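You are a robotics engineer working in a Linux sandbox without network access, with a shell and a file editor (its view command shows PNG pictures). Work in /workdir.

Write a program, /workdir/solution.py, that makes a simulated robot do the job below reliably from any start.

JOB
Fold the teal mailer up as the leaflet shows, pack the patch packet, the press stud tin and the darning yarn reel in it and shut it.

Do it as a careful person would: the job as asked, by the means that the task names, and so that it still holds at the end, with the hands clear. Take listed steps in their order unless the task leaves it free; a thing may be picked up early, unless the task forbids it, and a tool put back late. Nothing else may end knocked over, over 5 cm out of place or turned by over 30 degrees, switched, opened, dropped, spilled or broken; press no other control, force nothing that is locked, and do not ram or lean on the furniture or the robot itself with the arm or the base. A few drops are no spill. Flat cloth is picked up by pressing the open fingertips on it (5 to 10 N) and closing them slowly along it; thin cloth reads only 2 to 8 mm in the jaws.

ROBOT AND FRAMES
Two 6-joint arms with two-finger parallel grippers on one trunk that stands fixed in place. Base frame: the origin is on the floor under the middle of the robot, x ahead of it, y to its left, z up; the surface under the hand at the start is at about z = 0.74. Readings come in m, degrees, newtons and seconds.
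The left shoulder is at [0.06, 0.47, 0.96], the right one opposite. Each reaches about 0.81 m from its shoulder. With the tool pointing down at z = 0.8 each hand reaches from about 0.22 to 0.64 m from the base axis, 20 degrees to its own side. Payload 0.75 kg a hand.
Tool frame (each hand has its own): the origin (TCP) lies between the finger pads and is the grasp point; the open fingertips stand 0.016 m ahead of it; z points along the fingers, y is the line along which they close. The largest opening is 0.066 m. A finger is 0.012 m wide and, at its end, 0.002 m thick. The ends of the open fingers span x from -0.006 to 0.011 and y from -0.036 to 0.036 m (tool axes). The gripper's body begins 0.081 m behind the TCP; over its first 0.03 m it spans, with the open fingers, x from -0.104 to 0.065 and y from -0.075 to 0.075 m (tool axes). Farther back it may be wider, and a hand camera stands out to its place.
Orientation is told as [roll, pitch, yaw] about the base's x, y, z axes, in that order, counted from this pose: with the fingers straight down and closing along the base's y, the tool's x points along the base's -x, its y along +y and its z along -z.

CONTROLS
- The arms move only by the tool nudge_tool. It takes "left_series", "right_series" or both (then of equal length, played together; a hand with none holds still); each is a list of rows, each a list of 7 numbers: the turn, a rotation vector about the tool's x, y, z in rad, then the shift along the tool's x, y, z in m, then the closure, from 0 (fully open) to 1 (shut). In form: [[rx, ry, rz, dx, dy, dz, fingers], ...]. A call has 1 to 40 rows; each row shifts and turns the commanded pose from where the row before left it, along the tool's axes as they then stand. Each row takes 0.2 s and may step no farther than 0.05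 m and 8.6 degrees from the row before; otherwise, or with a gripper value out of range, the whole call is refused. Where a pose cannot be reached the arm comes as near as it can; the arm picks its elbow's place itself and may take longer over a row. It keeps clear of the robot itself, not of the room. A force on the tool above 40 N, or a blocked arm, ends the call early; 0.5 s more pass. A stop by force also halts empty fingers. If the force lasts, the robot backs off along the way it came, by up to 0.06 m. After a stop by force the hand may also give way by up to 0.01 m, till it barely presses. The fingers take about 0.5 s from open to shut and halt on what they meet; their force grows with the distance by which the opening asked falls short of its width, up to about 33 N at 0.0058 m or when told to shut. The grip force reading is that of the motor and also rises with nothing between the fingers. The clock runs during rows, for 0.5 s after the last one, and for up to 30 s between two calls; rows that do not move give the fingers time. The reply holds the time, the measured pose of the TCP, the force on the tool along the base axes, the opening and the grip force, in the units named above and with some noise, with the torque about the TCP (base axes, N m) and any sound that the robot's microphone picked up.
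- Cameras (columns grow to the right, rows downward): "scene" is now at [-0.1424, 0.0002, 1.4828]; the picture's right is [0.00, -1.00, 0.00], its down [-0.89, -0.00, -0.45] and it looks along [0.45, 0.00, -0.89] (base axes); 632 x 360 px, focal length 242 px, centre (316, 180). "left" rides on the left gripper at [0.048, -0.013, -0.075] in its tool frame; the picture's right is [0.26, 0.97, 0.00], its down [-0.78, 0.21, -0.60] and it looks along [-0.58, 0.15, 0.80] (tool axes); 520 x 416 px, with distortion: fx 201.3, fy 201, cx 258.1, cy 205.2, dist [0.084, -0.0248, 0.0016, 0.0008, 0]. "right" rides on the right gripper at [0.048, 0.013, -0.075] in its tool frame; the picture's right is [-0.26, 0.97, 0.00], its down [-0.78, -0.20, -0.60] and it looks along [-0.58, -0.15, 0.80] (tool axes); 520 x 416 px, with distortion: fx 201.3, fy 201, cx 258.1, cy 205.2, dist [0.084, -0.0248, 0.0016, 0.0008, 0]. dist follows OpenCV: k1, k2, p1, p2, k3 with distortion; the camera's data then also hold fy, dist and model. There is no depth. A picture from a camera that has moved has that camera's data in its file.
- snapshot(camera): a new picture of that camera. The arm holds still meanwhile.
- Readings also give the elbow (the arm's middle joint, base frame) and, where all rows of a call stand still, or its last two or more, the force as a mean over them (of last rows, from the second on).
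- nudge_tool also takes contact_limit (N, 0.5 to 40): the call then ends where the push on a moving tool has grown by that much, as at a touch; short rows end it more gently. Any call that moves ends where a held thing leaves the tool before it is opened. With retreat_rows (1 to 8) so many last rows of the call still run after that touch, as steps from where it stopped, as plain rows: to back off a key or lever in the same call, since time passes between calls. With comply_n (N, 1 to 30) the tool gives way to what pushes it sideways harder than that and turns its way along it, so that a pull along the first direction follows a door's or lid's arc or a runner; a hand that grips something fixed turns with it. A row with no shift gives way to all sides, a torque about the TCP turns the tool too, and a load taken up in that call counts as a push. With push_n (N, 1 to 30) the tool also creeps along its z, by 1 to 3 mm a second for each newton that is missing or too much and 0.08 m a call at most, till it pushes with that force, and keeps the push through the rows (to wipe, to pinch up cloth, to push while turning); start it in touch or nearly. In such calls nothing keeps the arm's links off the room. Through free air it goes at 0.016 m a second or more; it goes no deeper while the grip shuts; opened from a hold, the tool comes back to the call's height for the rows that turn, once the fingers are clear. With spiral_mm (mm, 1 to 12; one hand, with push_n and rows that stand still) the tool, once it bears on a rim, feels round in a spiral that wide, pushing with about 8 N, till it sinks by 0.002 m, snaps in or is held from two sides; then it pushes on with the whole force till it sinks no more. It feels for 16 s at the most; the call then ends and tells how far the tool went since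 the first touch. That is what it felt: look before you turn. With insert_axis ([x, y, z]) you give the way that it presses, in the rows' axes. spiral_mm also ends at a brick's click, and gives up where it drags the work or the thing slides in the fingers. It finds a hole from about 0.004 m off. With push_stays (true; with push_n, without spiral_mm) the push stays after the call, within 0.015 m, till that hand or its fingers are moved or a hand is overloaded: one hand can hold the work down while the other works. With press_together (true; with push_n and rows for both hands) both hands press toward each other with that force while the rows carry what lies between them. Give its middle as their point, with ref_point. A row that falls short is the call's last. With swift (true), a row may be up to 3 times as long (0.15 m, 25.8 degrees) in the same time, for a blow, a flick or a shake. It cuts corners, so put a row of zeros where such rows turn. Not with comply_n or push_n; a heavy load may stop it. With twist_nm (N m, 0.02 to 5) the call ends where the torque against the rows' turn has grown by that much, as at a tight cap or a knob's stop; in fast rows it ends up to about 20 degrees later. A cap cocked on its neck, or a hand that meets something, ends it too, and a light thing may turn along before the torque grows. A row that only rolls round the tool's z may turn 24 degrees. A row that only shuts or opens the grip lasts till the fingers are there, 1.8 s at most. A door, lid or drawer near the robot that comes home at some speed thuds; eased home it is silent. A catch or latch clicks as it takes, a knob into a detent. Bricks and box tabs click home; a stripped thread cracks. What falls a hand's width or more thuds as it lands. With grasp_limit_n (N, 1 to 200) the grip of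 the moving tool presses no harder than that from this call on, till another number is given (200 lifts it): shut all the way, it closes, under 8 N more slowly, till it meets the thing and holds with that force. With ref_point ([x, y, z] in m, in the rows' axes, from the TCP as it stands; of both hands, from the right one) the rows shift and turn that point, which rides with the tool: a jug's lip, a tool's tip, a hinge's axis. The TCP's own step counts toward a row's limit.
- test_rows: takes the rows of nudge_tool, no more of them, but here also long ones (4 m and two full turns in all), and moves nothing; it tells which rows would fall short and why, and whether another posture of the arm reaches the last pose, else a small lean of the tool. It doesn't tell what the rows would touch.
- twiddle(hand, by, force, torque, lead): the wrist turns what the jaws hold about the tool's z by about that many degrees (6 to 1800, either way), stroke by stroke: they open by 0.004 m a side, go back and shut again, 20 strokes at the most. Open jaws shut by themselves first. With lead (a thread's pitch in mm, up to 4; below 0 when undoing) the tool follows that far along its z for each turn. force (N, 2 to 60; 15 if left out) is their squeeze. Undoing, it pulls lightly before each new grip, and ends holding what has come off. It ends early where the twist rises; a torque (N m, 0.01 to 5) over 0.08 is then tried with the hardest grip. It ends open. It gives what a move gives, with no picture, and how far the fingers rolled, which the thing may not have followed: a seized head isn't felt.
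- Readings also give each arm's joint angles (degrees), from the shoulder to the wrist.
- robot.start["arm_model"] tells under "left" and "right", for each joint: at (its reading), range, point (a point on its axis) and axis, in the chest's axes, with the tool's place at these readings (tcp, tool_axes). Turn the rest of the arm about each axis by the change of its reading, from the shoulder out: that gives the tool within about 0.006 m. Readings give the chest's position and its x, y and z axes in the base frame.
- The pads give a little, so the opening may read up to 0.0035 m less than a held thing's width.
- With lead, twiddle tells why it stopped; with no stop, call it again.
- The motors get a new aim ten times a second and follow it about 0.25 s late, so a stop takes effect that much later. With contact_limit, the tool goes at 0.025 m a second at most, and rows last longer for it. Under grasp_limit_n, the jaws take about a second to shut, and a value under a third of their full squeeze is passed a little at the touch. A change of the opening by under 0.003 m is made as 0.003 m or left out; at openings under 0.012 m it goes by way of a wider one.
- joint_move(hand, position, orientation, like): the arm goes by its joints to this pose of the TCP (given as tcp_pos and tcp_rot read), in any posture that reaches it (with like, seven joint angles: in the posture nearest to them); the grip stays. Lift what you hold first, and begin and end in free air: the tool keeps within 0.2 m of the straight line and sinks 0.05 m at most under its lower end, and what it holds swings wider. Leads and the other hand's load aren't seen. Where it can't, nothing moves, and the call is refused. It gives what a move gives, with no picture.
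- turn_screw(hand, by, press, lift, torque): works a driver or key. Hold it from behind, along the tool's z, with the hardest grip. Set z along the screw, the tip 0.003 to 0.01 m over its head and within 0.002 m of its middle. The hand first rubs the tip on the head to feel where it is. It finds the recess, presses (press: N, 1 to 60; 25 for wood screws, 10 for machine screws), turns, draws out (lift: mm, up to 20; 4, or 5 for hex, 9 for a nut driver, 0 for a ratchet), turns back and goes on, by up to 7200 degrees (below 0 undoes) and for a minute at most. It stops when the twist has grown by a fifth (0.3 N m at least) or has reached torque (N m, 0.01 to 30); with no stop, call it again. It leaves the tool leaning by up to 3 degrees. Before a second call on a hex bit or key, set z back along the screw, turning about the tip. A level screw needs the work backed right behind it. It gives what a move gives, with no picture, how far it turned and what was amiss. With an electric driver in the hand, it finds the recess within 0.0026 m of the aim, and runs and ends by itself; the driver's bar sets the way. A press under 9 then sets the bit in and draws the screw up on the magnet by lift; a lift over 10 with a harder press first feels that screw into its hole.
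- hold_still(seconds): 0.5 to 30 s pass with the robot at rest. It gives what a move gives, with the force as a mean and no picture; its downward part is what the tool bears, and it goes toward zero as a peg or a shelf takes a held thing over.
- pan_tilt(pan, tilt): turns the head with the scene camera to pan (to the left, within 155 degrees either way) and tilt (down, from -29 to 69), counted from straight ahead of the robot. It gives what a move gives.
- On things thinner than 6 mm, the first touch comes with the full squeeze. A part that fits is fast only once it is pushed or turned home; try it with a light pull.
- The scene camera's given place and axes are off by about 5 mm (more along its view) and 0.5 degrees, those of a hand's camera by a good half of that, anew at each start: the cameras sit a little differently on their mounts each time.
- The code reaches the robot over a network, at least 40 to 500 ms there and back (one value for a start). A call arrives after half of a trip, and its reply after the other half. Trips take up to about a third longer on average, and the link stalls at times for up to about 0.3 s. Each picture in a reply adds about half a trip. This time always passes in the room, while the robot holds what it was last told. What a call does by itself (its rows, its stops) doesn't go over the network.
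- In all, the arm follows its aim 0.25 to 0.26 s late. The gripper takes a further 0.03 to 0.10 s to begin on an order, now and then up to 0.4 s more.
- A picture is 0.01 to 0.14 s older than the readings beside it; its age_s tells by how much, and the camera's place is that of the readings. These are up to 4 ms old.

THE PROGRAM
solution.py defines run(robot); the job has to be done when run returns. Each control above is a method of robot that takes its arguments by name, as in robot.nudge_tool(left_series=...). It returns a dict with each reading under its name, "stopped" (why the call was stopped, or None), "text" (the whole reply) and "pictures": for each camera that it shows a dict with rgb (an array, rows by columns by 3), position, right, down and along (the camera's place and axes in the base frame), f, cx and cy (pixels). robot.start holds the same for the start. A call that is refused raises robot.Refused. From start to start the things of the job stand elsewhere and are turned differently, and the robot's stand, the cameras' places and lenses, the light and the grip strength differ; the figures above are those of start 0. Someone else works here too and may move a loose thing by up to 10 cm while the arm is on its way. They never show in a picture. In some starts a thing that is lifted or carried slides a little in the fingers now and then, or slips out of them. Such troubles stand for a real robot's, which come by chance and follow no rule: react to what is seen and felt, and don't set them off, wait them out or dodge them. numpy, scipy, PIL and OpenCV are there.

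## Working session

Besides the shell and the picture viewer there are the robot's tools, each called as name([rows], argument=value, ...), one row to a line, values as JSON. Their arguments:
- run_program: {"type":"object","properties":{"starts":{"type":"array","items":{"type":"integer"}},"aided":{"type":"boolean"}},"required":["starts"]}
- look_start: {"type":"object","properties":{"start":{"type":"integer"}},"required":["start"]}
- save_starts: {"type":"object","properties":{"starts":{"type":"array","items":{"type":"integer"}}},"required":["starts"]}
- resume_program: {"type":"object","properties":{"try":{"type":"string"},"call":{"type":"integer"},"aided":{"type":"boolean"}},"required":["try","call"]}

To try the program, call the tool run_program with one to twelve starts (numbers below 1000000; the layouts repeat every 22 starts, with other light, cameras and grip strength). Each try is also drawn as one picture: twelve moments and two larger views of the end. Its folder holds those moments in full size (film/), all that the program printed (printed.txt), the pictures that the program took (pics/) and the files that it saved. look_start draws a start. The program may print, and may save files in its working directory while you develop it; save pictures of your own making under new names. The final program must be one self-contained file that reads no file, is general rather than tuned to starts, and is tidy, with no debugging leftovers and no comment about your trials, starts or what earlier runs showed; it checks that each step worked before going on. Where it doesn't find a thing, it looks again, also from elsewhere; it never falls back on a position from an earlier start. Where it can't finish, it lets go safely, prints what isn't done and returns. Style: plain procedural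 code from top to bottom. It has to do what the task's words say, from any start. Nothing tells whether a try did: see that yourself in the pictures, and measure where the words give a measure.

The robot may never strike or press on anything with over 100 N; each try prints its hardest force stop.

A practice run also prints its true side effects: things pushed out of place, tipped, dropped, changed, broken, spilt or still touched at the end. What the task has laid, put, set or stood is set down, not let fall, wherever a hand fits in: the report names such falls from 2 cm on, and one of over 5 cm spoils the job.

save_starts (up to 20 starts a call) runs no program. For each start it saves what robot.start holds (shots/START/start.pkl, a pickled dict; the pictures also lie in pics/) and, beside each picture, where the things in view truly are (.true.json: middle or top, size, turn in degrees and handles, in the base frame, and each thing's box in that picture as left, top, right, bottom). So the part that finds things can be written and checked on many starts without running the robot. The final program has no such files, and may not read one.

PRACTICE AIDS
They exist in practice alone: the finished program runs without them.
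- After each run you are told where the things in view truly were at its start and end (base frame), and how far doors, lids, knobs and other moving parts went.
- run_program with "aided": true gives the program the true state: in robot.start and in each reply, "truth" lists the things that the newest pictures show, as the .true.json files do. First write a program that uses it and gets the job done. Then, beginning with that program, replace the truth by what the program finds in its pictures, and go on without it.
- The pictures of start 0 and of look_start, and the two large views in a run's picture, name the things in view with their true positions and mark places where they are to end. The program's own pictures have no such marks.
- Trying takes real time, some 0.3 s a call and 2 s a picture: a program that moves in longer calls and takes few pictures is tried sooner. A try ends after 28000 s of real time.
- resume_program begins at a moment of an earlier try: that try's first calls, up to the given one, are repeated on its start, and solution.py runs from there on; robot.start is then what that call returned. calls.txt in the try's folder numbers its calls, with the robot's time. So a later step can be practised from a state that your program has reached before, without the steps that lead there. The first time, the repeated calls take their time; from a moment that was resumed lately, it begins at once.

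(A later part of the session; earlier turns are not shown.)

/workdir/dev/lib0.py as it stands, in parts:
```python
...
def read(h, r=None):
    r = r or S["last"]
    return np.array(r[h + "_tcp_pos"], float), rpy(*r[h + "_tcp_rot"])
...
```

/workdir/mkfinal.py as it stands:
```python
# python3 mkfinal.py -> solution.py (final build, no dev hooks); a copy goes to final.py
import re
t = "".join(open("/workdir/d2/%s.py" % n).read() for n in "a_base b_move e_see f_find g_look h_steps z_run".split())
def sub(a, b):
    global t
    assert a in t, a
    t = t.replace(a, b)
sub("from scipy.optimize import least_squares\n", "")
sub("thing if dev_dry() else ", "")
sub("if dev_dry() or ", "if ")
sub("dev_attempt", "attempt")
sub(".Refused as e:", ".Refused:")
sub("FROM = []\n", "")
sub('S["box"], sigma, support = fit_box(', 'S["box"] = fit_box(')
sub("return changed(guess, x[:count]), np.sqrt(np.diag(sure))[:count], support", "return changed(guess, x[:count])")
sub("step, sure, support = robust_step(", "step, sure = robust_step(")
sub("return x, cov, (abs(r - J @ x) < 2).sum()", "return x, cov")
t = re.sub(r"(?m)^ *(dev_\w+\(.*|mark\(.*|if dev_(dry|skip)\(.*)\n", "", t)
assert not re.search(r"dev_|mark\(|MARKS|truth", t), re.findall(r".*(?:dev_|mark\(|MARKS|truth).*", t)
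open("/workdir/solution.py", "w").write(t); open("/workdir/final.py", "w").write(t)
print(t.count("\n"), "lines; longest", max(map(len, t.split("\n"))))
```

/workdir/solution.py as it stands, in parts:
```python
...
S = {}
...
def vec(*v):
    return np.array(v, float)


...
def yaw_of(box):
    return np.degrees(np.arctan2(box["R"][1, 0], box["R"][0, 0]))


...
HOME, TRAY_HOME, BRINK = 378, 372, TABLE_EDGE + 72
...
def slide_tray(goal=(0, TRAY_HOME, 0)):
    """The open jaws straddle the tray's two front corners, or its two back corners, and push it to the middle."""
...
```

```bash
cd /workdir && python3 - <<'E'
t=open('mkfinal.py').read()
t=t.replace('''sub("FROM = []\\n", "")\n''','''sub("FROM = []\\n", "")
sub("def slide_tray(goal=(0, TRAY_HOME, 0)):", "def slide_tray():")
sub("""    place = vec(*S["box"]["p"][:2], yaw_of(S["box"]))\\n    f = 1""", """    place, goal = vec(*S["box"]["p"][:2], yaw_of(S["box"])), vec(0, TRAY_HOME, 0)\\n    f = 1""")
''')
open('mkfinal.py','w').write(t)
E
python3 mkfinal.py && python3 -m pyflakes solution.py 2>&1 | head; time python3 d2/fake.py; diff final_050.py solution.py | head -250
```

```text
1538 lines; longest 140
python3.13: No module named pyflakes
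0 out.txt
The mailer is folded, packed and shut.
637c637
<     """For each pixel: 1 on teal, -1 where there is surely no mailer, 0 on the dark robot."""
---
>     """For each pixel: 1 on teal, -1 where there is surely no mailer, 0 on the dark robot and on what teal encloses."""
639c639,642
<         view["evidence"] = ((tealness(view["rgb"]) > 0.14) * 1.0 - background(view, view["rgb"])).astype(np.float32)
---
>         teal = (tealness(view["rgb"]) > 0.14).astype(np.uint8)
>         outlines, _ = cv2.findContours(teal, cv2.RETR_EXTERNAL, cv2.CHAIN_APPROX_SIMPLE)
>         enclosed = cv2.drawContours(teal.copy(), outlines, -1, 1, cv2.FILLED)
>         view["evidence"] = teal.astype(np.float32) - (background(view, view["rgb"]) & (enclosed == 0))
678,680c681,684
< def likeness(view, box):
<     """The teal area, less the background's, in square mm, within the box's silhouette."""
<     return (silhouette(view, box) * evidence(view)).sum() * (np.linalg.norm(box["p"] - view["c"]) / view["f"][0]) ** 2
---
> def likeness(views, box):
>     """The teal area, less the background's, in square mm, within the box's silhouettes."""
>     return sum((silhouette(view, box) * evidence(view)).sum() * (np.linalg.norm(box["p"] - view["c"]) / view["f"][0]) ** 2
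>                for view in views)
685c689
<     return max([guess, *boxes], key=lambda box: sum(likeness(view, box) for view in views) + 200 * (box is guess))
---
>     return max([guess, *boxes], key=lambda box: likeness(views, box) + 200 * (box is guess))
832,834c836,839
<         elsewhere = locate(views[0], box)
<         if likeness(views[0], elsewhere) > 1.1 * likeness(views[0], box):
<             box = likeliest(views, [dict(other, p=elsewhere["p"], R=elsewhere["R"]) for other in others], elsewhere)
---
>         guess, *shapes = (locate(views[0], levelled(shape)) for shape in (S["box"], *others))
>         moved = likeliest(views, shapes, guess)
>         if likeness(views, moved) > 1.06 * likeness(views, box):
>             box = moved
1148a1154,1169
> def slide_tray():
>     """The open jaws straddle the tray's two front corners, or its two back corners, and push it to the middle."""
>     def at(s, box, clear=0, z=26, **more):
>         R = tool((s * sin(50), 0, cos(50)), (0, 0.36 * f, -1))
>         return on("base", (s * (86 + clear), f * (28 + min(clear / 2, 12)), z), R, box=box, gap=66, **more)
> 
>     place, goal = vec(*S["box"]["p"][:2], yaw_of(S["box"])), vec(0, TRAY_HOME, 0)
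>     f = 1 if place[1] > goal[1] else -1
>     way = [flat_box(*(place + u * (goal - place))) for u in np.linspace(0, 1, 5)]
>     move({s: [at(s, way[0], 100, 110, wrist=1), at(s, way[0], 24)] for s in HAND})
>     settle(LEFT, RIGHT, within=3, tries=1)
>     move({s: [*(at(s, box, rows=3, push=vec(-2 * s, -f, 0)) for box in way), {}] for s in HAND})
>     S["box"] = shaped(p=way[-1]["p"], R=way[-1]["R"])
>     move({s: [at(s, way[-1], 24, rows=3, push=NO_PUSH), at(s, way[-1], 100, 110), parked(s)] for s in HAND})
> 
> 
1150,1155c1171,1172
<     """Leaves the tray square in the middle with both hands free, moving it by its front wall if need be."""
<     if not S["hold"]:
<         look()
<     x, y, _ = S["box"]["p"]
<     if S["hold"] or abs(x) > 20 or abs(y - TRAY_HOME) > 14 or abs(yaw_of(S["box"])) > 6:
<         s = next(iter(S["hold"]), RIGHT if x + 2 * yaw_of(S["box"]) > 0 else LEFT)
---
>     """Leaves the tray square in the middle, with both hands free."""
>     for s in list(S["hold"]):
1159a1177
>     for _ in range(3):
1160a1179,1183
>         x, y, _ = S["box"]["p"]
>         if abs(x) < 20 and -4 < y - TRAY_HOME < 14 and abs(yaw_of(S["box"])) < 6:
>             return
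>         slide_tray()
>     require(False, "the tray does not come to stand square")
1358a1382,1391
> def look_at_lid():
>     """Both hands look from the sides, where the lid and its tuck flap stand out against the table."""
>     angles = [(0, 0), (0, 15), (0, 30), *((lid, 62) for lid in range(0, 61, 6)), (66, 105), (74, 100), (82, 94), (90, 88)]
>     shapes = lambda: [shaped(lid=lid, tuck=tuck) for lid, tuck in angles]
>     move({s: [dict(p=vec(230 * s, 400, 150), R=tool((0.82 * s, 0.1, 0.57), (0, -1, 0)), gap=66, wrist=1), {}] for s in HAND})
>     S["doubt"].update(lid=3, tuck=6)
>     views = look(LEFT, RIGHT, others=shapes())
>     S["box"] = likeliest(views, shapes(), S["box"])
> 
> 
1361,1364c1394,1397
<     if np.linalg.norm(S["aim"][RIGHT]["p"] - backstop(30, 58, 50)["p"]) > 30:
<         centre_tray()
<         move({RIGHT: [backstop(170, 85, 110, wrist=1), backstop(30, 70, 50)]})
<     move({RIGHT: [backstop(30, 56.5 - max(S["box"]["p"][1] - TRAY_HOME - 3, 0), 50, rows=4), {}]})
---
>     centre_tray()
>     move({RIGHT: [backstop(170, 85, 110, wrist=1), backstop(30, 70, 50),
>                   backstop(30, 56.5 - max(S["box"]["p"][1] - TRAY_HOME - 3, 0), 50, rows=4), {}]})
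>     settle(RIGHT, within=3, tries=1)
1367a1401,1404
> def leave_tray():
>     move({LEFT: [dict(p=S["aim"][LEFT]["p"] + 30 * UP), parked(LEFT)], RIGHT: [backstop(50, 75, 48), backstop(200, 80, 110)]})
> 
> 
1382,1383c1419,1421
<     bent({"tuck": 55, "lid": 1}, 5)
<     look(LEFT, RIGHT, others=[shaped(tuck=a) for a in (0, 15, 30)])
---
>     bent({"tuck": 55, "lid": 1})
>     leave_tray()
>     look_at_lid()
1396d1433
<     back_tray()
1398,1400c1435,1437
<     move({LEFT: [backed(on_tuck(lid, start, 50), 30, wrist=1), on_tuck(lid, start, 50), on_tuck(max(lid, 4), 75, 50, rows=2),
<                  on_tuck(max(lid, 15), 98, 42, rows=3), on_tuck(max(lid, 20), 110, 32, rows=3),
<                  *(on_tuck(max(lid, a), 112, 31, rows=2) for a in (30, 40))]})
---
>     move({LEFT: [dict(parked(LEFT), gap=50), backed(on_tuck(lid, start, 50, 70), 35, wrist=1), backed(on_tuck(lid, start, 50), 30),
>                  on_tuck(lid, start, 50), on_tuck(max(lid, 4), 75, 50, rows=2), on_tuck(max(lid, 15), 98, 42, rows=3),
>                  on_tuck(max(lid, 20), 110, 32, rows=3), *(on_tuck(max(lid, a), 112, 31, rows=2) for a in (30, 40))]})
1406c1443,1445
<         require(tip_pose(LEFT)[0][2] < S["aim"][LEFT]["p"][2] + 6, "the tuck flap is caught on the front wall")
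---
>         require(tip_pose(LEFT)[0][2] < S["aim"][LEFT]["p"][2] + 6, "the tuck flap is caught")
>     note_backstop()
>     move({LEFT: [on_lid(70, 30, rows=6), on_lid(70, 50, rows=2), dict(rows=2)]})
1409,1411c1448,1451
< def press_lid():
<     """The inner finger leaves the tuck flap over the front wall, and the outer one presses the lid home."""
<     R = rx(22) @ tool((0, 0, 1), (-1, 0, 0))
---
> def on_lid(lid, opening, height=0, **more):
>     """A goal with one fingertip on the lid, near its free edge, and the other in front of it."""
>     R, first = rx(22) @ tool((0, 0, 1), (-1, 0, 0)), on("lid", (20, 202, -height), box=shaped(lid=lid))["p"]
>     return dict(more, R=R, gap=opening, p=first - R[:, 1] * np.sign(R[1, 1]) * opening / 2)
1413,1415d1452
<     def at(lid, height=0, **more):
<         outer = on("lid", (20, 202, -height), box=shaped(lid=lid))["p"]
<         return dict(more, R=R, gap=50, p=outer + 25 * R[:, 1] * np.sign(-R[1, 1]))
1417,1418c1454,1464
<     move({LEFT: [at(70, rows=6), dict(rows=2)]})
<     move({LEFT: [at(80, rows=3), at(92, rows=4, push=-5 * UP)]})
---
> def shut_lid():
>     """Creases the tuck flap and tucks it in, as far as that is still to do, and presses the lid home."""
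>     look_at_lid()
>     if S["box"]["tuck"] < 42:
>         crease_tuck()
>     back_tray()
>     if S["box"]["lid"] < 63:
>         tuck_in()
>     else:
>         move({LEFT: [parked(LEFT), on_lid(70, 50, 40, wrist=1)]})
>     move({LEFT: [on_lid(80, 50, rows=3), on_lid(92, 50, rows=4, push=-5 * UP)]})
1420,1424c1466,1469
<     move({LEFT: [at(90, 60, push=NO_PUSH), parked(LEFT)], RIGHT: [on("base", (50, 75, 48)), on("base", (200, 80, 110))]})
<     bent({"lid": 90, "tuck": 90, "left wing": 90, "right wing": 90})
<     wait(3)
<     look(LEFT, RIGHT, others=[shaped(lid=a, tuck=68) for a in range(0, 85, 6)])
<     move({RIGHT: [parked(RIGHT)]})
---
>     move({LEFT: [on_lid(90, 50, 40, push=NO_PUSH)]})
>     bent({"lid": 90, "tuck": 88})
>     leave_tray()
>     look_at_lid()
1428,1430c1473
< def shut_lid():
<     tuck_in()
<     press_lid()
---
> # ---------------------------------------------------------------- the job
1431a1475,1478
> def retreat(aim):
>     """A goal back along the fingers, but upward as far as that would bring the wrist too near to the robot."""
>     goal, room = backed(aim, 60), max(backed(aim, WRIST)["p"][1] - 170, 0)
>     return dict(goal, p=goal["p"] + max(aim["p"][1] - goal["p"][1] - room, 0) * vec(0, 1, 1))
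1433d1479
< # ---------------------------------------------------------------- the job
1445c1491
<             move({s: [backed(S["aim"][s], 60)]})
---
>             move({s: [retreat(S["aim"][s])]})
1481,1482c1527
<     ("crease the tuck flap", crease_tuck, (), ["lid", "tuck"]),
<     ("shut the lid", shut_lid, (), ["lid", "tuck"]),
---
>     ("tuck the flap in and shut the lid", shut_lid, (), []),
real	0m35.972s
user	0m38.433s
sys	0m0.254s
```

```bash
cd /workdir && cp solution.py final_062.py && rm -rf d2_062 && cp -r d2 d2_062
```

```text
(no output)
```

run_program(starts=[44,45,46,47,48,49,50,51,52,53,54,55], aided=false)

```text
start 44: the program ran to its end; ended at 596 s after 339 calls; force stops 0; side effects: none; picture: runs/062_start44/film.png
truly, at the start (base frame, m): teal mailer middle [0.367, -0.061, 0.741], turned -109.0 degrees; patch packet middle [0.491, 0.206, 0.749], turned 33.0 degrees; teal mailer inside top [0.371, -0.063, 0.743], turned -109.0 degrees; press stud tin middle [0.392, -0.326, 0.75], turned -70.0 degrees; darning yarn reel middle [0.536, -0.29, 0.755], turned -91.0 degrees; teal mailer left front ear middle [0.326, 0.072, 0.741], turned to -0.0 degrees (shut 90.0, open 0.0); teal mailer left outer wall middle [0.406, 0.054, 0.741], turned to -0.0 degrees (shut 90.0, open 0.0); teal mailer left wall top middle [0.417, 0.085, 0.741], turned to 0.0 degrees (shut 90.0, open 0.0); teal mailer left inner wall middle [0.427, 0.115, 0.741], turned to 0.0 degrees (shut 90.0, open 0.0); teal mailer front wall middle [0.289, -0.035, 0.741], turned to 0.0 degrees (shut 90.0, open 0.0); teal mailer left back ear middle [0.481, 0.02, 0.741], turned to 0.0 degrees (shut 90.0, open 0.0); teal mailer right back ear middle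 [0.408, -0.195, 0.741], turned to 0.0 degrees (shut 90.0, open 0.0); teal mailer right lid wing middle [0.49, -0.212, 0.741], turned to 0.0 degrees (shut 90.0, open 0.0); teal mailer right inner wall middle [0.307, -0.238, 0.741], turned to 0.0 degrees (shut 90.0, open 0.0); teal mailer right wall top middle [0.317, -0.208, 0.741], turned to 0.0 degrees (shut 90.0, open 0.0); teal mailer back wall middle [0.446, -0.088, 0.741], turned to -0.0 degrees (shut 90.0, open 0.0)
truly, at the end (base frame, m): teal mailer middle [0.373, 0.003, 0.741], turned -89.0 degrees; teal mailer left wall top middle [0.372, 0.093, 0.799], turned to 91.6 degrees (shut 90.0, open 0.0); teal mailer right wall top middle [0.375, -0.087, 0.799], turned to 91.4 degrees (shut 90.0, open 0.0); teal mailer left outer wall middle [0.372, 0.096, 0.771], turned to 89.5 degrees (shut 90.0, open 0.0); teal mailer right outer wall middle [0.375, -0.091, 0.771], turned to 89.5 degrees (shut 90.0, open 0.0); teal mailer left inner wall middle [0.372, 0.089, 0.771], turned to 87.7 degrees (shut 90.0, open 0.0); teal mailer left lid wing middle [0.373, 0.083, 0.776], turned to 95.7 degrees (shut 90.0, open 0.0); teal mailer right inner wall middle [0.375, -0.084, 0.771], turned to 87.9 degrees (shut 90.0, open 0.0); teal mailer right lid wing middle [0.376, -0.078, 0.776], turned to 93.9 degrees (shut 90.0, open 0.0); teal mailer lid middle [0.374, 0.003, 0.797], turned to 91.5 degrees (shut 90.0, open 0.0); teal mailer back wall middle [0.427, 0.004, 0.771], turned to 91.1 degrees (shut 90.0, open 0.0); teal mailer tuck flap middle [0.322, 0.002, 0.769], turned to 88.1 degrees (shut 90.0, open 0.0); teal mailer front wall middle [0.319, 0.002, 0.77], turned to 89.3 degrees (shut 90.0, open 0.0); mailer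 leaflet middle [0.762, 0.044, 0.873], turned -80.0 degrees
truly, parts that move: teal mailer left front ear turns from 90 (shut) to 0 (open) degrees: -0 at the start, -0 to 166 on the way, 89.5 at the end; teal mailer left outer wall turns from 90 (shut) to 0 (open) degrees: -0 at the start, -1.2 to 90.3 on the way, 89.5 at the end; teal mailer left wall top turns from 90 (shut) to 0 (open) degrees: 0 at the start, 0 to 98.8 on the way, 91.6 at the end; teal mailer left inner wall turns from 90 (shut) to 0 (open) degrees: 0 at the start, 0 to 107.5 on the way, 87.7 at the end; teal mailer front wall turns from 90 (shut) to 0 (open) degrees: 0 at the start, -3.3 to 90.7 on the way, 89.3 at the end; teal mailer left back ear turns from 90 (shut) to 0 (open) degrees: 0 at the start, -34 to 162.5 on the way, 89.5 at the end; teal mailer right back ear turns from 90 (shut) to 0 (open) degrees: 0 at the start, -16.1 to 163.4 on the way, 89.5 at the end; teal mailer right lid wing turns from 90 (shut) to 0 (open) degrees: 0 at the start, 0 to 162.2 on the way, 93.9 at the end
The mailer is folded, packed and shut.

start 45: the program ran to its end; ended at 572 s after 326 calls; force stops 0; side effects: none; picture: runs/062_start45/film.png
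truly, at the start (base frame, m): teal mailer middle [0.376, 0.039, 0.741], turned -100.0 degrees; patch packet middle [0.345, 0.331, 0.749], turned 4.0 degrees; teal mailer inside top [0.38, 0.038, 0.743], turned -100.0 degrees; press stud tin middle [0.364, -0.319, 0.75], turned -50.0 degrees; darning yarn reel middle [0.538, -0.291, 0.755], turned -115.0 degrees; teal mailer right inner wall middle [0.342, -0.145, 0.741], turned to 0.0 degrees (shut 90.0, open 0.0); teal mailer right wall top middle [0.348, -0.114, 0.741], turned to 0.0 degrees (shut 90.0, open 0.0); teal mailer right outer wall middle [0.354, -0.082, 0.741], turned to -0.0 degrees (shut 90.0, open 0.0); teal mailer right front ear middle [0.275, -0.058, 0.741], turned to -0.0 degrees (shut 90.0, open 0.0); teal mailer right back ear middle [0.436, -0.088, 0.741], turned to 0.0 degrees (shut 90.0, open 0.0); teal mailer front wall middle [0.295, 0.054, 0.741], turned to 0.0 degrees (shut 90.0, open 0.0); teal mailer left front ear middle [0.316, 0.165, 0.741], turned to -0.0 degrees (shut 90.0, open 0.0); teal mailer right lid wing middle [0.52, -0.093, 0.741], turned to 0.0 degrees (shut 90.0, open 0.0); teal mailer left outer wall middle [0.398, 0.159, 0.741], turned to -0.0 degrees (shut 90.0, open 0.0); teal mailer back wall middle [0.458, 0.024, 0.741], turned to -0.0 degrees (shut 90.0, open 0.0); teal mailer left wall top middle [0.404, 0.191, 0.741], turned to 0.0 degrees (shut 90.0, open 0.0)
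truly, at the end (base frame, m): teal mailer middle [0.375, 0.005, 0.741], turned -91.0 degrees; teal mailer left wall top middle [0.377, 0.095, 0.8], turned to 83.8 degrees (shut 90.0, open 0.0); teal mailer right wall top middle [0.373, -0.085, 0.8], turned to 87.8 degrees (shut 90.0, open 0.0); teal mailer left outer wall middle [0.377, 0.099, 0.771], turned to 89.6 degrees (shut 90.0, open 0.0); teal mailer left inner wall middle [0.377, 0.091, 0.772], turned to 95.5 degrees (shut 90.0, open 0.0); teal mailer left lid wing middle [0.378, 0.085, 0.776], turned to 96.8 degrees (shut 90.0, open 0.0); teal mailer right outer wall middle [0.373, -0.088, 0.771], turned to 89.5 degrees (shut 90.0, open 0.0); teal mailer right inner wall middle [0.373, -0.081, 0.771], turned to 91.5 degrees (shut 90.0, open 0.0); teal mailer right lid wing middle [0.374, -0.075, 0.776], turned to 94.2 degrees (shut 90.0, open 0.0); teal mailer lid middle [0.375, 0.005, 0.797], turned to 91.4 degrees (shut 90.0, open 0.0); teal mailer back wall middle [0.428, 0.004, 0.771], turned to 91.1 degrees (shut 90.0, open 0.0); teal mailer tuck flap middle [0.324, 0.006, 0.769], turned to 88.1 degrees (shut 90.0, open 0.0); teal mailer front wall middle [0.321, 0.006, 0.77], turned to 89.3 degrees (shut 90.0, open 0.0); mailer leaflet middle [0.789, 0.082, 0.873], turned -94.0 degrees
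truly, parts that move: teal mailer right inner wall turns from 90 (shut) to 0 (open) degrees: 0 at the start, 0 to 109.6 on the way, 91.5 at the end; teal mailer right wall top turns from 90 (shut) to 0 (open) degrees: 0 at the start, 0 to 98.5 on the way, 87.8 at the end; teal mailer right outer wall turns from 90 (shut) to 0 (open) degrees: -0 at the start, -1.1 to 90.1 on the way, 89.5 at the end; teal mailer right front ear turns from 90 (shut) to 0 (open) degrees: -0 at the start, -2 to 162.6 on the way, 89.5 at the end; teal mailer right back ear turns from 90 (shut) to 0 (open) degrees: 0 at the start, -13.1 to 165.8 on the way, 89.5 at the end; teal mailer front wall turns from 90 (shut) to 0 (open) degrees: 0 at the start, -3.6 to 90.7 on the way, 89.3 at the end; teal mailer left front ear turns from 90 (shut) to 0 (open) degrees: -0 at the start, -0 to 167.3 on the way, 89.5 at the end; teal mailer right lid wing turns from 90 (shut) to 0 (open) degrees: 0 at the start, 0 to 162.6 on the way, 94.2 at the end
The mailer is folded, packed and shut.

start 46: the program ran to its end; ended at 688 s after 349 calls; force stops 0; side effects: none; picture: runs/062_start46/film.png
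truly, at the start (base frame, m): teal mailer middle [0.352, -0.029, 0.741], turned -116.0 degrees; patch packet middle [0.298, 0.24, 0.749], turned -32.0 degrees; teal mailer inside top [0.356, -0.03, 0.743], turned -116.0 degrees; press stud tin middle [0.314, -0.279, 0.75], turned -78.0 degrees; darning yarn reel middle [0.455, -0.293, 0.755], turned -68.0 degrees; teal mailer left front ear middle [0.329, 0.109, 0.741], turned to -0.0 degrees (shut 90.0, open 0.0); teal mailer front wall middle [0.278, 0.008, 0.741], turned to 0.0 degrees (shut 90.0, open 0.0); teal mailer right lid wing middle [0.455, -0.194, 0.741], turned to 0.0 degrees (shut 90.0, open 0.0); teal mailer left outer wall middle [0.406, 0.082, 0.741], turned to -0.0 degrees (shut 90.0, open 0.0); teal mailer left wall top middle [0.42, 0.111, 0.741], turned to 0.0 degrees (shut 90.0, open 0.0); teal mailer right back ear middle [0.376, -0.166, 0.741], turned to 0.0 degrees (shut 90.0, open 0.0); teal mailer left inner wall middle [0.434, 0.139, 0.741], turned to 0.0 degrees (shut 90.0, open 0.0); teal mailer right front ear middle [0.229, -0.095, 0.741], turned to -0.0 degrees (shut 90.0, open 0.0); teal mailer right inner wall middle [0.27, -0.196, 0.741], turned to 0.0 degrees (shut 90.0, open 0.0); teal mailer left back ear middle [0.476, 0.038, 0.741], turned to 0.0 degrees (shut 90.0, open 0.0); teal mailer back wall middle [0.427, -0.065, 0.741], turned to -0.0 degrees (shut 90.0, open 0.0)
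truly, at the end (base frame, m): teal mailer middle [0.374, -0.006, 0.741], turned -92.0 degrees; teal mailer right wall top middle [0.371, -0.096, 0.8], turned to 87.1 degrees (shut 90.0, open 0.0); teal mailer left wall top middle [0.377, 0.084, 0.799], turned to 90.7 degrees (shut 90.0, open 0.0); teal mailer right outer wall middle [0.371, -0.1, 0.771], turned to 89.5 degrees (shut 90.0, open 0.0); teal mailer right inner wall middle [0.371, -0.093, 0.771], turned to 92.2 degrees (shut 90.0, open 0.0); teal mailer left outer wall middle [0.377, 0.087, 0.771], turned to 89.5 degrees (shut 90.0, open 0.0); teal mailer right lid wing middle [0.372, -0.087, 0.776], turned to 94.0 degrees (shut 90.0, open 0.0); teal mailer left inner wall middle [0.377, 0.08, 0.771], turned to 88.6 degrees (shut 90.0, open 0.0); teal mailer left lid wing middle [0.378, 0.074, 0.776], turned to 95.9 degrees (shut 90.0, open 0.0); teal mailer lid middle [0.374, -0.006, 0.797], turned to 91.4 degrees (shut 90.0, open 0.0); teal mailer back wall middle [0.427, -0.008, 0.771], turned to 91.1 degrees (shut 90.0, open 0.0); teal mailer tuck flap middle [0.323, -0.004, 0.769], turned to 88.1 degrees (shut 90.0, open 0.0); teal mailer front wall middle [0.32, -0.004, 0.77], turned to 89.3 degrees (shut 90.0, open 0.0); mailer leaflet middle [0.778, 0.097, 0.873], turned -90.0 degrees
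truly, parts that move: teal mailer left front ear turns from 90 (shut) to 0 (open) degrees: -0 at the start, -0 to 164.7 on the way, 89.5 at the end; teal mailer front wall turns from 90 (shut) to 0 (open) degrees: 0 at the start, -3.7 to 90.3 on the way, 89.3 at the end; teal mailer right lid wing turns from 90 (shut) to 0 (open) degrees: 0 at the start, 0 to 167 on the way, 94 at the end; teal mailer left outer wall turns from 90 (shut) to 0 (open) degrees: -0 at the start, -1.2 to 90.2 on the way, 89.5 at the end; teal mailer left wall top turns from 90 (shut) to 0 (open) degrees: 0 at the start, 0 to 98.7 on the way, 90.7 at the end; teal mailer right back ear turns from 90 (shut) to 0 (open) degrees: 0 at the start, -12.6 to 162 on the way, 89.5 at the end; teal mailer left inner wall turns from 90 (shut) to 0 (open) degrees: 0 at the start, 0 to 110 on the way, 88.6 at the end; teal mailer right front ear turns from 90 (shut) to 0 (open) degrees: -0 at the start, -1.1 to 166 on the way, 89.5 at the end
The mailer is folded, packed and shut.

start 47: the program ran to its end; ended at 641 s after 365 calls; force stops 1, the hardest at 40 N; side effects: none; picture: runs/062_start47/film.png
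truly, at the start (base frame, m): teal mailer middle [0.329, -0.014, 0.741], turned -96.0 degrees; patch packet middle [0.472, 0.223, 0.749], turned -27.0 degrees; teal mailer inside top [0.333, -0.014, 0.743], turned -96.0 degrees; press stud tin middle [0.417, -0.222, 0.75], turned -58.0 degrees; darning yarn reel middle [0.59, -0.176, 0.755], turned -101.0 degrees; teal mailer right inner wall middle [0.309, -0.199, 0.741], turned to 0.0 degrees (shut 90.0, open 0.0); teal mailer right wall top middle [0.312, -0.168, 0.741], turned to 0.0 degrees (shut 90.0, open 0.0); teal mailer right outer wall middle [0.316, -0.135, 0.741], turned to -0.0 degrees (shut 90.0, open 0.0); teal mailer right back ear middle [0.398, -0.136, 0.741], turned to 0.0 degrees (shut 90.0, open 0.0); teal mailer right lid wing middle [0.482, -0.134, 0.741], turned to 0.0 degrees (shut 90.0, open 0.0); teal mailer left front ear middle [0.261, 0.108, 0.741], turned to -0.0 degrees (shut 90.0, open 0.0); teal mailer right front ear middle [0.236, -0.117, 0.741], turned to -0.0 degrees (shut 90.0, open 0.0); teal mailer left outer wall middle [0.343, 0.108, 0.741], turned to -0.0 degrees (shut 90.0, open 0.0); teal mailer left wall top middle [0.346, 0.14, 0.741], turned to 0.0 degrees (shut 90.0, open 0.0); teal mailer front wall middle [0.247, -0.004, 0.741], turned to -0.0 degrees (shut 90.0, open 0.0); teal mailer left inner wall middle [0.35, 0.172, 0.741], turned to 0.0 degrees (shut 90.0, open 0.0)
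truly, at the end (base frame, m): teal mailer middle [0.374, 0.004, 0.741], turned -93.0 degrees; teal mailer left wall top middle [0.379, 0.094, 0.799], turned to 93.6 degrees (shut 90.0, open 0.0); teal mailer left outer wall middle [0.379, 0.098, 0.771], turned to 89.5 degrees (shut 90.0, open 0.0); teal mailer right wall top middle [0.368, -0.086, 0.799], turned to 91.9 degrees (shut 90.0, open 0.0); teal mailer left inner wall middle [0.379, 0.09, 0.771], turned to 85.7 degrees (shut 90.0, open 0.0); teal mailer left lid wing middle [0.379, 0.084, 0.776], turned to 95.1 degrees (shut 90.0, open 0.0); teal mailer right outer wall middle [0.368, -0.089, 0.771], turned to 89.5 degrees (shut 90.0, open 0.0); teal mailer right inner wall middle [0.369, -0.082, 0.771], turned to 87.4 degrees (shut 90.0, open 0.0); teal mailer right lid wing middle [0.37, -0.076, 0.776], turned to 94.2 degrees (shut 90.0, open 0.0); teal mailer lid middle [0.374, 0.004, 0.797], turned to 91.5 degrees (shut 90.0, open 0.0); teal mailer back wall middle [0.427, 0.001, 0.771], turned to 91.1 degrees (shut 90.0, open 0.0); teal mailer tuck flap middle [0.322, 0.007, 0.769], turned to 88.1 degrees (shut 90.0, open 0.0); teal mailer front wall middle [0.319, 0.007, 0.77], turned to 89.3 degrees (shut 90.0, open 0.0); mailer leaflet middle [0.768, 0.044, 0.873], turned -92.0 degrees
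truly, parts that move: teal mailer right inner wall turns from 90 (shut) to 0 (open) degrees: 0 at the start, 0 to 108.3 on the way, 87.4 at the end; teal mailer right wall top turns from 90 (shut) to 0 (open) degrees: 0 at the start, 0 to 98.2 on the way, 91.9 at the end; teal mailer right outer wall turns from 90 (shut) to 0 (open) degrees: -0 at the start, -1.1 to 90.1 on the way, 89.5 at the end; teal mailer right back ear turns from 90 (shut) to 0 (open) degrees: 0 at the start, -12.8 to 163.6 on the way, 89.5 at the end; teal mailer right lid wing turns from 90 (shut) to 0 (open) degrees: 0 at the start, 0 to 163.3 on the way, 94.2 at the end; teal mailer left front ear turns from 90 (shut) to 0 (open) degrees: -0 at the start, -0 to 159.4 on the way, 89.5 at the end; teal mailer right front ear turns from 90 (shut) to 0 (open) degrees: -0 at the start, -0.9 to 164.3 on the way, 89.5 at the end; teal mailer left outer wall turns from 90 (shut) to 0 (open) degrees: -0 at the start, -1.3 to 90.2 on the way, 89.5 at the end
Trouble: a move was cut short
The mailer is folded, packed and shut.

start 48: the program ran to its end; ended at 606 s after 354 calls; force stops 0; side effects: none; picture: runs/062_start48/film.png
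truly, at the start (base frame, m): teal mailer middle [0.355, -0.039, 0.741], turned -57.0 degrees; patch packet middle [0.396, 0.232, 0.749], turned -19.0 degrees; teal mailer inside top [0.359, -0.037, 0.743], turned -57.0 degrees; press stud tin middle [0.302, -0.26, 0.75], turned -53.0 degrees; darning yarn reel middle [0.446, -0.346, 0.755], turned -65.0 degrees; teal mailer left back ear middle [0.362, 0.1, 0.741], turned to 0.0 degrees (shut 90.0, open 0.0); teal mailer left outer wall middle [0.289, 0.063, 0.741], turned to -0.0 degrees (shut 90.0, open 0.0); teal mailer left wall top middle [0.271, 0.09, 0.741], turned to 0.0 degrees (shut 90.0, open 0.0); teal mailer left inner wall middle [0.254, 0.117, 0.741], turned to 0.0 degrees (shut 90.0, open 0.0); teal mailer right front ear middle [0.349, -0.179, 0.741], turned to -0.0 degrees (shut 90.0, open 0.0); teal mailer left lid wing middle [0.438, 0.137, 0.741], turned to 0.0 degrees (shut 90.0, open 0.0); teal mailer right inner wall middle [0.457, -0.196, 0.741], turned to 0.0 degrees (shut 90.0, open 0.0); teal mailer right wall top middle [0.44, -0.169, 0.741], turned to 0.0 degrees (shut 90.0, open 0.0); teal mailer back wall middle [0.425, 0.006, 0.741], turned to -0.0 degrees (shut 90.0, open 0.0); teal mailer right outer wall middle [0.422, -0.142, 0.741], turned to -0.0 degrees (shut 90.0, open 0.0); teal mailer left front ear middle [0.225, 0.011, 0.741], turned to -0.0 degrees (shut 90.0, open 0.0)
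truly, at the end (base frame, m): teal mailer middle [0.382, 0.0, 0.741], turned -92.0 degrees; teal mailer left wall top middle [0.385, 0.09, 0.8], turned to 90.1 degrees (shut 90.0, open 0.0); teal mailer right wall top middle [0.379, -0.09, 0.799], turned to 91.8 degrees (shut 90.0, open 0.0); teal mailer left outer wall middle [0.385, 0.093, 0.771], turned to 89.5 degrees (shut 90.0, open 0.0); teal mailer right outer wall middle [0.379, -0.094, 0.771], turned to 89.5 degrees (shut 90.0, open 0.0); teal mailer left inner wall middle [0.385, 0.086, 0.771], turned to 89.1 degrees (shut 90.0, open 0.0); teal mailer left lid wing middle [0.386, 0.08, 0.776], turned to 93.8 degrees (shut 90.0, open 0.0); teal mailer right inner wall middle [0.379, -0.087, 0.771], turned to 87.5 degrees (shut 90.0, open 0.0); teal mailer right lid wing middle [0.38, -0.081, 0.776], turned to 92.1 degrees (shut 90.0, open 0.0); teal mailer lid middle [0.383, 0.0, 0.797], turned to 91.5 degrees (shut 90.0, open 0.0); teal mailer back wall middle [0.436, -0.002, 0.771], turned to 91.1 degrees (shut 90.0, open 0.0); teal mailer tuck flap middle [0.331, 0.001, 0.769], turned to 88.1 degrees (shut 90.0, open 0.0); teal mailer front wall middle [0.328, 0.001, 0.77], turned to 89.3 degrees (shut 90.0, open 0.0); mailer leaflet middle [0.816, -0.089, 0.873], turned -91.0 degrees
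truly, parts that move: teal mailer left back ear turns from 90 (shut) to 0 (open) degrees: 0 at the start, -28 to 165.1 on the way, 89.5 at the end; teal mailer left outer wall turns from 90 (shut) to 0 (open) degrees: -0 at the start, -1.3 to 90.2 on the way, 89.5 at the end; teal mailer left wall top turns from 90 (shut) to 0 (open) degrees: 0 at the start, 0 to 98.7 on the way, 90.1 at the end; teal mailer left inner wall turns from 90 (shut) to 0 (open) degrees: 0 at the start, 0 to 107.4 on the way, 89.1 at the end; teal mailer right front ear turns from 90 (shut) to 0 (open) degrees: -0 at the start, -1.7 to 162.4 on the way, 89.5 at the end; teal mailer left lid wing turns from 90 (shut) to 0 (open) degrees: 0 at the start, 0 to 164.6 on the way, 93.8 at the end; teal mailer right inner wall turns from 90 (shut) to 0 (open) degrees: 0 at the start, 0 to 108.2 on the way, 87.5 at the end; teal mailer right wall top turns from 90 (shut) to 0 (open) degrees: 0 at the start, 0 to 98.1 on the way, 91.8 at the end
The mailer is folded, packed and shut.

start 49: the program ran to its end; ended at 621 s after 353 calls; force stops 0; side effects: none; picture: runs/062_start49/film.png
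truly, at the start (base frame, m): teal mailer middle [0.362, 0.029, 0.741], turned -122.0 degrees; patch packet middle [0.477, 0.318, 0.749], turned -39.0 degrees; teal mailer inside top [0.365, 0.027, 0.743], turned -122.0 degrees; press stud tin middle [0.335, -0.216, 0.75], turned -78.0 degrees; darning yarn reel middle [0.495, -0.253, 0.755], turned -122.0 degrees; teal mailer left front ear middle [0.353, 0.169, 0.741], turned to -0.0 degrees (shut 90.0, open 0.0); teal mailer front wall middle [0.292, 0.073, 0.741], turned to 0.0 degrees (shut 90.0, open 0.0); teal mailer left outer wall middle [0.427, 0.133, 0.741], turned to -0.0 degrees (shut 90.0, open 0.0); teal mailer left wall top middle [0.444, 0.161, 0.741], turned to 0.0 degrees (shut 90.0, open 0.0); teal mailer left inner wall middle [0.461, 0.187, 0.741], turned to 0.0 degrees (shut 90.0, open 0.0); teal mailer left back ear middle [0.491, 0.082, 0.741], turned to 0.0 degrees (shut 90.0, open 0.0); teal mailer right wall top middle [0.28, -0.102, 0.741], turned to 0.0 degrees (shut 90.0, open 0.0); teal mailer right inner wall middle [0.263, -0.129, 0.741], turned to 0.0 degrees (shut 90.0, open 0.0); teal mailer back wall middle [0.432, -0.015, 0.741], turned to -0.0 degrees (shut 90.0, open 0.0); teal mailer right outer wall middle [0.297, -0.074, 0.741], turned to -0.0 degrees (shut 90.0, open 0.0); teal mailer right front ear middle [0.232, -0.023, 0.741], turned to -0.0 degrees (shut 90.0, open 0.0)
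truly, at the end (base frame, m): teal mailer middle [0.371, 0.002, 0.741], turned -92.0 degrees; teal mailer left wall top middle [0.374, 0.092, 0.799], turned to 91.8 degrees (shut 90.0, open 0.0); teal mailer right wall top middle [0.368, -0.088, 0.799], turned to 93.7 degrees (shut 90.0, open 0.0); teal mailer left outer wall middle [0.374, 0.095, 0.771], turned to 89.5 degrees (shut 90.0, open 0.0); teal mailer right outer wall middle [0.368, -0.092, 0.771], turned to 89.5 degrees (shut 90.0, open 0.0); teal mailer left inner wall middle [0.374, 0.088, 0.771], turned to 87.5 degrees (shut 90.0, open 0.0); teal mailer left lid wing middle [0.375, 0.082, 0.776], turned to 94.6 degrees (shut 90.0, open 0.0); teal mailer right inner wall middle [0.369, -0.085, 0.771], turned to 85.6 degrees (shut 90.0, open 0.0); teal mailer right lid wing middle [0.37, -0.08, 0.776], turned to 91.6 degrees (shut 90.0, open 0.0); teal mailer lid middle [0.372, 0.002, 0.797], turned to 91.5 degrees (shut 90.0, open 0.0); teal mailer back wall middle [0.425, 0.0, 0.771], turned to 91.1 degrees (shut 90.0, open 0.0); teal mailer tuck flap middle [0.32, 0.003, 0.769], turned to 88.1 degrees (shut 90.0, open 0.0); teal mailer front wall middle [0.317, 0.004, 0.77], turned to 89.3 degrees (shut 90.0, open 0.0); mailer leaflet middle [0.783, -0.021, 0.873], turned -91.0 degrees
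truly, parts that move: teal mailer left front ear turns from 90 (shut) to 0 (open) degrees: -0 at the start, -0 to 161.8 on the way, 89.5 at the end; teal mailer front wall turns from 90 (shut) to 0 (open) degrees: 0 at the start, -3.4 to 90.4 on the way, 89.3 at the end; teal mailer left outer wall turns from 90 (shut) to 0 (open) degrees: -0 at the start, -1.3 to 90.2 on the way, 89.5 at the end; teal mailer left wall top turns from 90 (shut) to 0 (open) degrees: 0 at the start, 0 to 98.7 on the way, 91.8 at the end; teal mailer left inner wall turns from 90 (shut) to 0 (open) degrees: 0 at the start, 0 to 109.5 on the way, 87.5 at the end; teal mailer left back ear turns from 90 (shut) to 0 (open) degrees: 0 at the start, -27.8 to 160.7 on the way, 89.5 at the end; teal mailer right wall top turns from 90 (shut) to 0 (open) degrees: 0 at the start, 0 to 98.5 on the way, 93.7 at the end; teal mailer right inner wall turns from 90 (shut) to 0 (open) degrees: 0 at the start, 0 to 108.6 on the way, 85.6 at the end
Trouble: the left front ear does not stay folded
The mailer is folded, packed and shut.

start 50: the program ran to its end; ended at 613 s after 323 calls; force stops 0; side effects: none; picture: runs/062_start50/film.png
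truly, at the start (base frame, m): teal mailer middle [0.371, -0.022, 0.741], turned -92.0 degrees; patch packet middle [0.523, 0.274, 0.749], turned 18.0 degrees; teal mailer inside top [0.375, -0.022, 0.743], turned -92.0 degrees; press stud tin middle [0.378, -0.311, 0.75], turned -125.0 degrees; darning yarn reel middle [0.505, -0.221, 0.755], turned -123.0 degrees; teal mailer left outer wall middle [0.375, 0.101, 0.741], turned to -0.0 degrees (shut 90.0, open 0.0); teal mailer left front ear middle [0.293, 0.094, 0.741], turned to -0.0 degrees (shut 90.0, open 0.0); teal mailer left wall top middle [0.376, 0.133, 0.741], turned to 0.0 degrees (shut 90.0, open 0.0); teal mailer left inner wall middle [0.377, 0.165, 0.741], turned to 0.0 degrees (shut 90.0, open 0.0); teal mailer right inner wall middle [0.365, -0.208, 0.741], turned to 0.0 degrees (shut 90.0, open 0.0); teal mailer right wall top middle [0.366, -0.177, 0.741], turned to 0.0 degrees (shut 90.0, open 0.0); teal mailer left back ear middle [0.456, 0.089, 0.741], turned to 0.0 degrees (shut 90.0, open 0.0); teal mailer right back ear middle [0.449, -0.138, 0.741], turned to 0.0 degrees (shut 90.0, open 0.0); teal mailer front wall middle [0.288, -0.019, 0.741], turned to 0.0 degrees (shut 90.0, open 0.0); teal mailer right lid wing middle [0.533, -0.13, 0.741], turned to 0.0 degrees (shut 90.0, open 0.0); teal mailer right outer wall middle [0.367, -0.144, 0.741], turned to -0.0 degrees (shut 90.0, open 0.0)
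truly, at the end (base frame, m): teal mailer middle [0.379, 0.0, 0.741], turned -92.0 degrees; teal mailer right wall top middle [0.376, -0.09, 0.799], turned to 90.8 degrees (shut 90.0, open 0.0); teal mailer left wall top middle [0.382, 0.09, 0.8], turned to 89.2 degrees (shut 90.0, open 0.0); teal mailer right outer wall middle [0.376, -0.094, 0.771], turned to 89.5 degrees (shut 90.0, open 0.0); teal mailer left outer wall middle [0.383, 0.093, 0.771], turned to 89.5 degrees (shut 90.0, open 0.0); teal mailer right inner wall middle [0.376, -0.087, 0.771], turned to 88.4 degrees (shut 90.0, open 0.0); teal mailer left inner wall middle [0.382, 0.086, 0.771], turned to 90.1 degrees (shut 90.0, open 0.0); teal mailer right lid wing middle [0.377, -0.08, 0.776], turned to 95.2 degrees (shut 90.0, open 0.0); teal mailer left lid wing middle [0.383, 0.08, 0.776], turned to 94.0 degrees (shut 90.0, open 0.0); teal mailer lid middle [0.38, 0.0, 0.797], turned to 91.5 degrees (shut 90.0, open 0.0); teal mailer back wall middle [0.433, -0.002, 0.771], turned to 91.1 degrees (shut 90.0, open 0.0); teal mailer tuck flap middle [0.328, 0.002, 0.769], turned to 88.1 degrees (shut 90.0, open 0.0); teal mailer front wall middle [0.325, 0.002, 0.77], turned to 89.3 degrees (shut 90.0, open 0.0); mailer leaflet middle [0.803, 0.042, 0.873], turned -96.0 degrees
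truly, parts that move: teal mailer left outer wall turns from 90 (shut) to 0 (open) degrees: -0 at the start, -1.3 to 90.3 on the way, 89.5 at the end; teal mailer left front ear turns from 90 (shut) to 0 (open) degrees: -0 at the start, -0 to 163.2 on the way, 89.5 at the end; teal mailer left wall top turns from 90 (shut) to 0 (open) degrees: 0 at the start, 0 to 98.8 on the way, 89.2 at the end; teal mailer left inner wall turns from 90 (shut) to 0 (open) degrees: 0 at the start, 0 to 107.4 on the way, 90.1 at the end; teal mailer right inner wall turns from 90 (shut) to 0 (open) degrees: 0 at the start, 0 to 109.7 on the way, 88.4 at the end; teal mailer right wall top turns from 90 (shut) to 0 (open) degrees: 0 at the start, 0 to 98.5 on the way, 90.8 at the end; teal mailer left back ear turns from 90 (shut) to 0 (open) degrees: 0 at the start, -31 to 162.8 on the way, 89.5 at the end; teal mailer right back ear turns from 90 (shut) to 0 (open) degrees: 0 at the start, -14.8 to 163.3 on the way, 89.5 at the end
The mailer is folded, packed and shut.

start 51: the program ran to its end; ended at 744 s after 356 calls; force stops 0; side effects: none; picture: runs/062_start51/film.png
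truly, at the start (base frame, m): teal mailer middle [0.335, 0.022, 0.741], turned -109.0 degrees; patch packet middle [0.462, 0.277, 0.749], turned -20.0 degrees; teal mailer inside top [0.338, 0.021, 0.743], turned -109.0 degrees; press stud tin middle [0.37, -0.267, 0.75], turned -89.0 degrees; darning yarn reel middle [0.539, -0.222, 0.755], turned -57.0 degrees; teal mailer left outer wall middle [0.375, 0.138, 0.741], turned to -0.0 degrees (shut 90.0, open 0.0); teal mailer left front ear middle [0.295, 0.156, 0.741], turned to -0.0 degrees (shut 90.0, open 0.0); teal mailer left wall top middle [0.386, 0.168, 0.741], turned to 0.0 degrees (shut 90.0, open 0.0); teal mailer front wall middle [0.257, 0.049, 0.741], turned to 0.0 degrees (shut 90.0, open 0.0); teal mailer left back ear middle [0.449, 0.102, 0.741], turned to 0.0 degrees (shut 90.0, open 0.0); teal mailer left inner wall middle [0.396, 0.198, 0.741], turned to 0.0 degrees (shut 90.0, open 0.0); teal mailer back wall middle [0.413, -0.005, 0.741], turned to -0.0 degrees (shut 90.0, open 0.0); teal mailer right lid wing middle [0.457, -0.13, 0.741], turned to 0.0 degrees (shut 90.0, open 0.0); teal mailer right back ear middle [0.374, -0.112, 0.741], turned to 0.0 degrees (shut 90.0, open 0.0); teal mailer right inner wall middle [0.273, -0.154, 0.741], turned to 0.0 degrees (shut 90.0, open 0.0); teal mailer right wall top middle [0.284, -0.124, 0.741], turned to 0.0 degrees (shut 90.0, open 0.0)
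truly, at the end (base frame, m): teal mailer middle [0.374, 0.003, 0.741], turned -95.0 degrees; teal mailer left wall top middle [0.381, 0.093, 0.799], turned to 91.9 degrees (shut 90.0, open 0.0); teal mailer right wall top middle [0.366, -0.087, 0.799], turned to 91.9 degrees (shut 90.0, open 0.0); teal mailer left outer wall middle [0.381, 0.096, 0.771], turned to 89.5 degrees (shut 90.0, open 0.0); teal mailer right outer wall middle [0.366, -0.09, 0.771], turned to 89.5 degrees (shut 90.0, open 0.0); teal mailer left inner wall middle [0.381, 0.089, 0.771], turned to 87.4 degrees (shut 90.0, open 0.0); teal mailer left lid wing middle [0.381, 0.083, 0.776], turned to 95.5 degrees (shut 90.0, open 0.0); teal mailer right inner wall middle [0.367, -0.083, 0.771], turned to 87.4 degrees (shut 90.0, open 0.0); teal mailer right lid wing middle [0.368, -0.077, 0.776], turned to 94.5 degrees (shut 90.0, open 0.0); teal mailer lid middle [0.374, 0.003, 0.797], turned to 91.5 degrees (shut 90.0, open 0.0); teal mailer back wall middle [0.427, -0.001, 0.771], turned to 91.1 degrees (shut 90.0, open 0.0); teal mailer tuck flap middle [0.323, 0.007, 0.769], turned to 88.1 degrees (shut 90.0, open 0.0); teal mailer front wall middle [0.32, 0.007, 0.77], turned to 89.3 degrees (shut 90.0, open 0.0)
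truly, parts that move: teal mailer left outer wall turns from 90 (shut) to 0 (open) degrees: -0 at the start, -1.2 to 90.1 on the way, 89.5 at the end; teal mailer left front ear turns from 90 (shut) to 0 (open) degrees: -0 at the start, -0 to 165.3 on the way, 89.5 at the end; teal mailer left wall top turns from 90 (shut) to 0 (open) degrees: 0 at the start, 0 to 98.6 on the way, 91.9 at the end; teal mailer front wall turns from 90 (shut) to 0 (open) degrees: 0 at the start, -3.4 to 90.4 on the way, 89.3 at the end; teal mailer left back ear turns from 90 (shut) to 0 (open) degrees: 0 at the start, -37.2 to 165.1 on the way, 89.5 at the end; teal mailer left inner wall turns from 90 (shut) to 0 (open) degrees: 0 at the start, 0 to 109.6 on the way, 87.4 at the end; teal mailer back wall turns from 90 (shut) to 0 (open) degrees: -0 at the start, -0.4 to 146.8 on the way, 91.1 at the end; teal mailer right lid wing turns from 90 (shut) to 0 (open) degrees: 0 at the start, 0 to 163.1 on the way, 94.5 at the end
The mailer is folded, packed and shut.

start 52: the program ran to its end; ended at 667 s after 352 calls; force stops 0; side effects: none; picture: runs/062_start52/film.png
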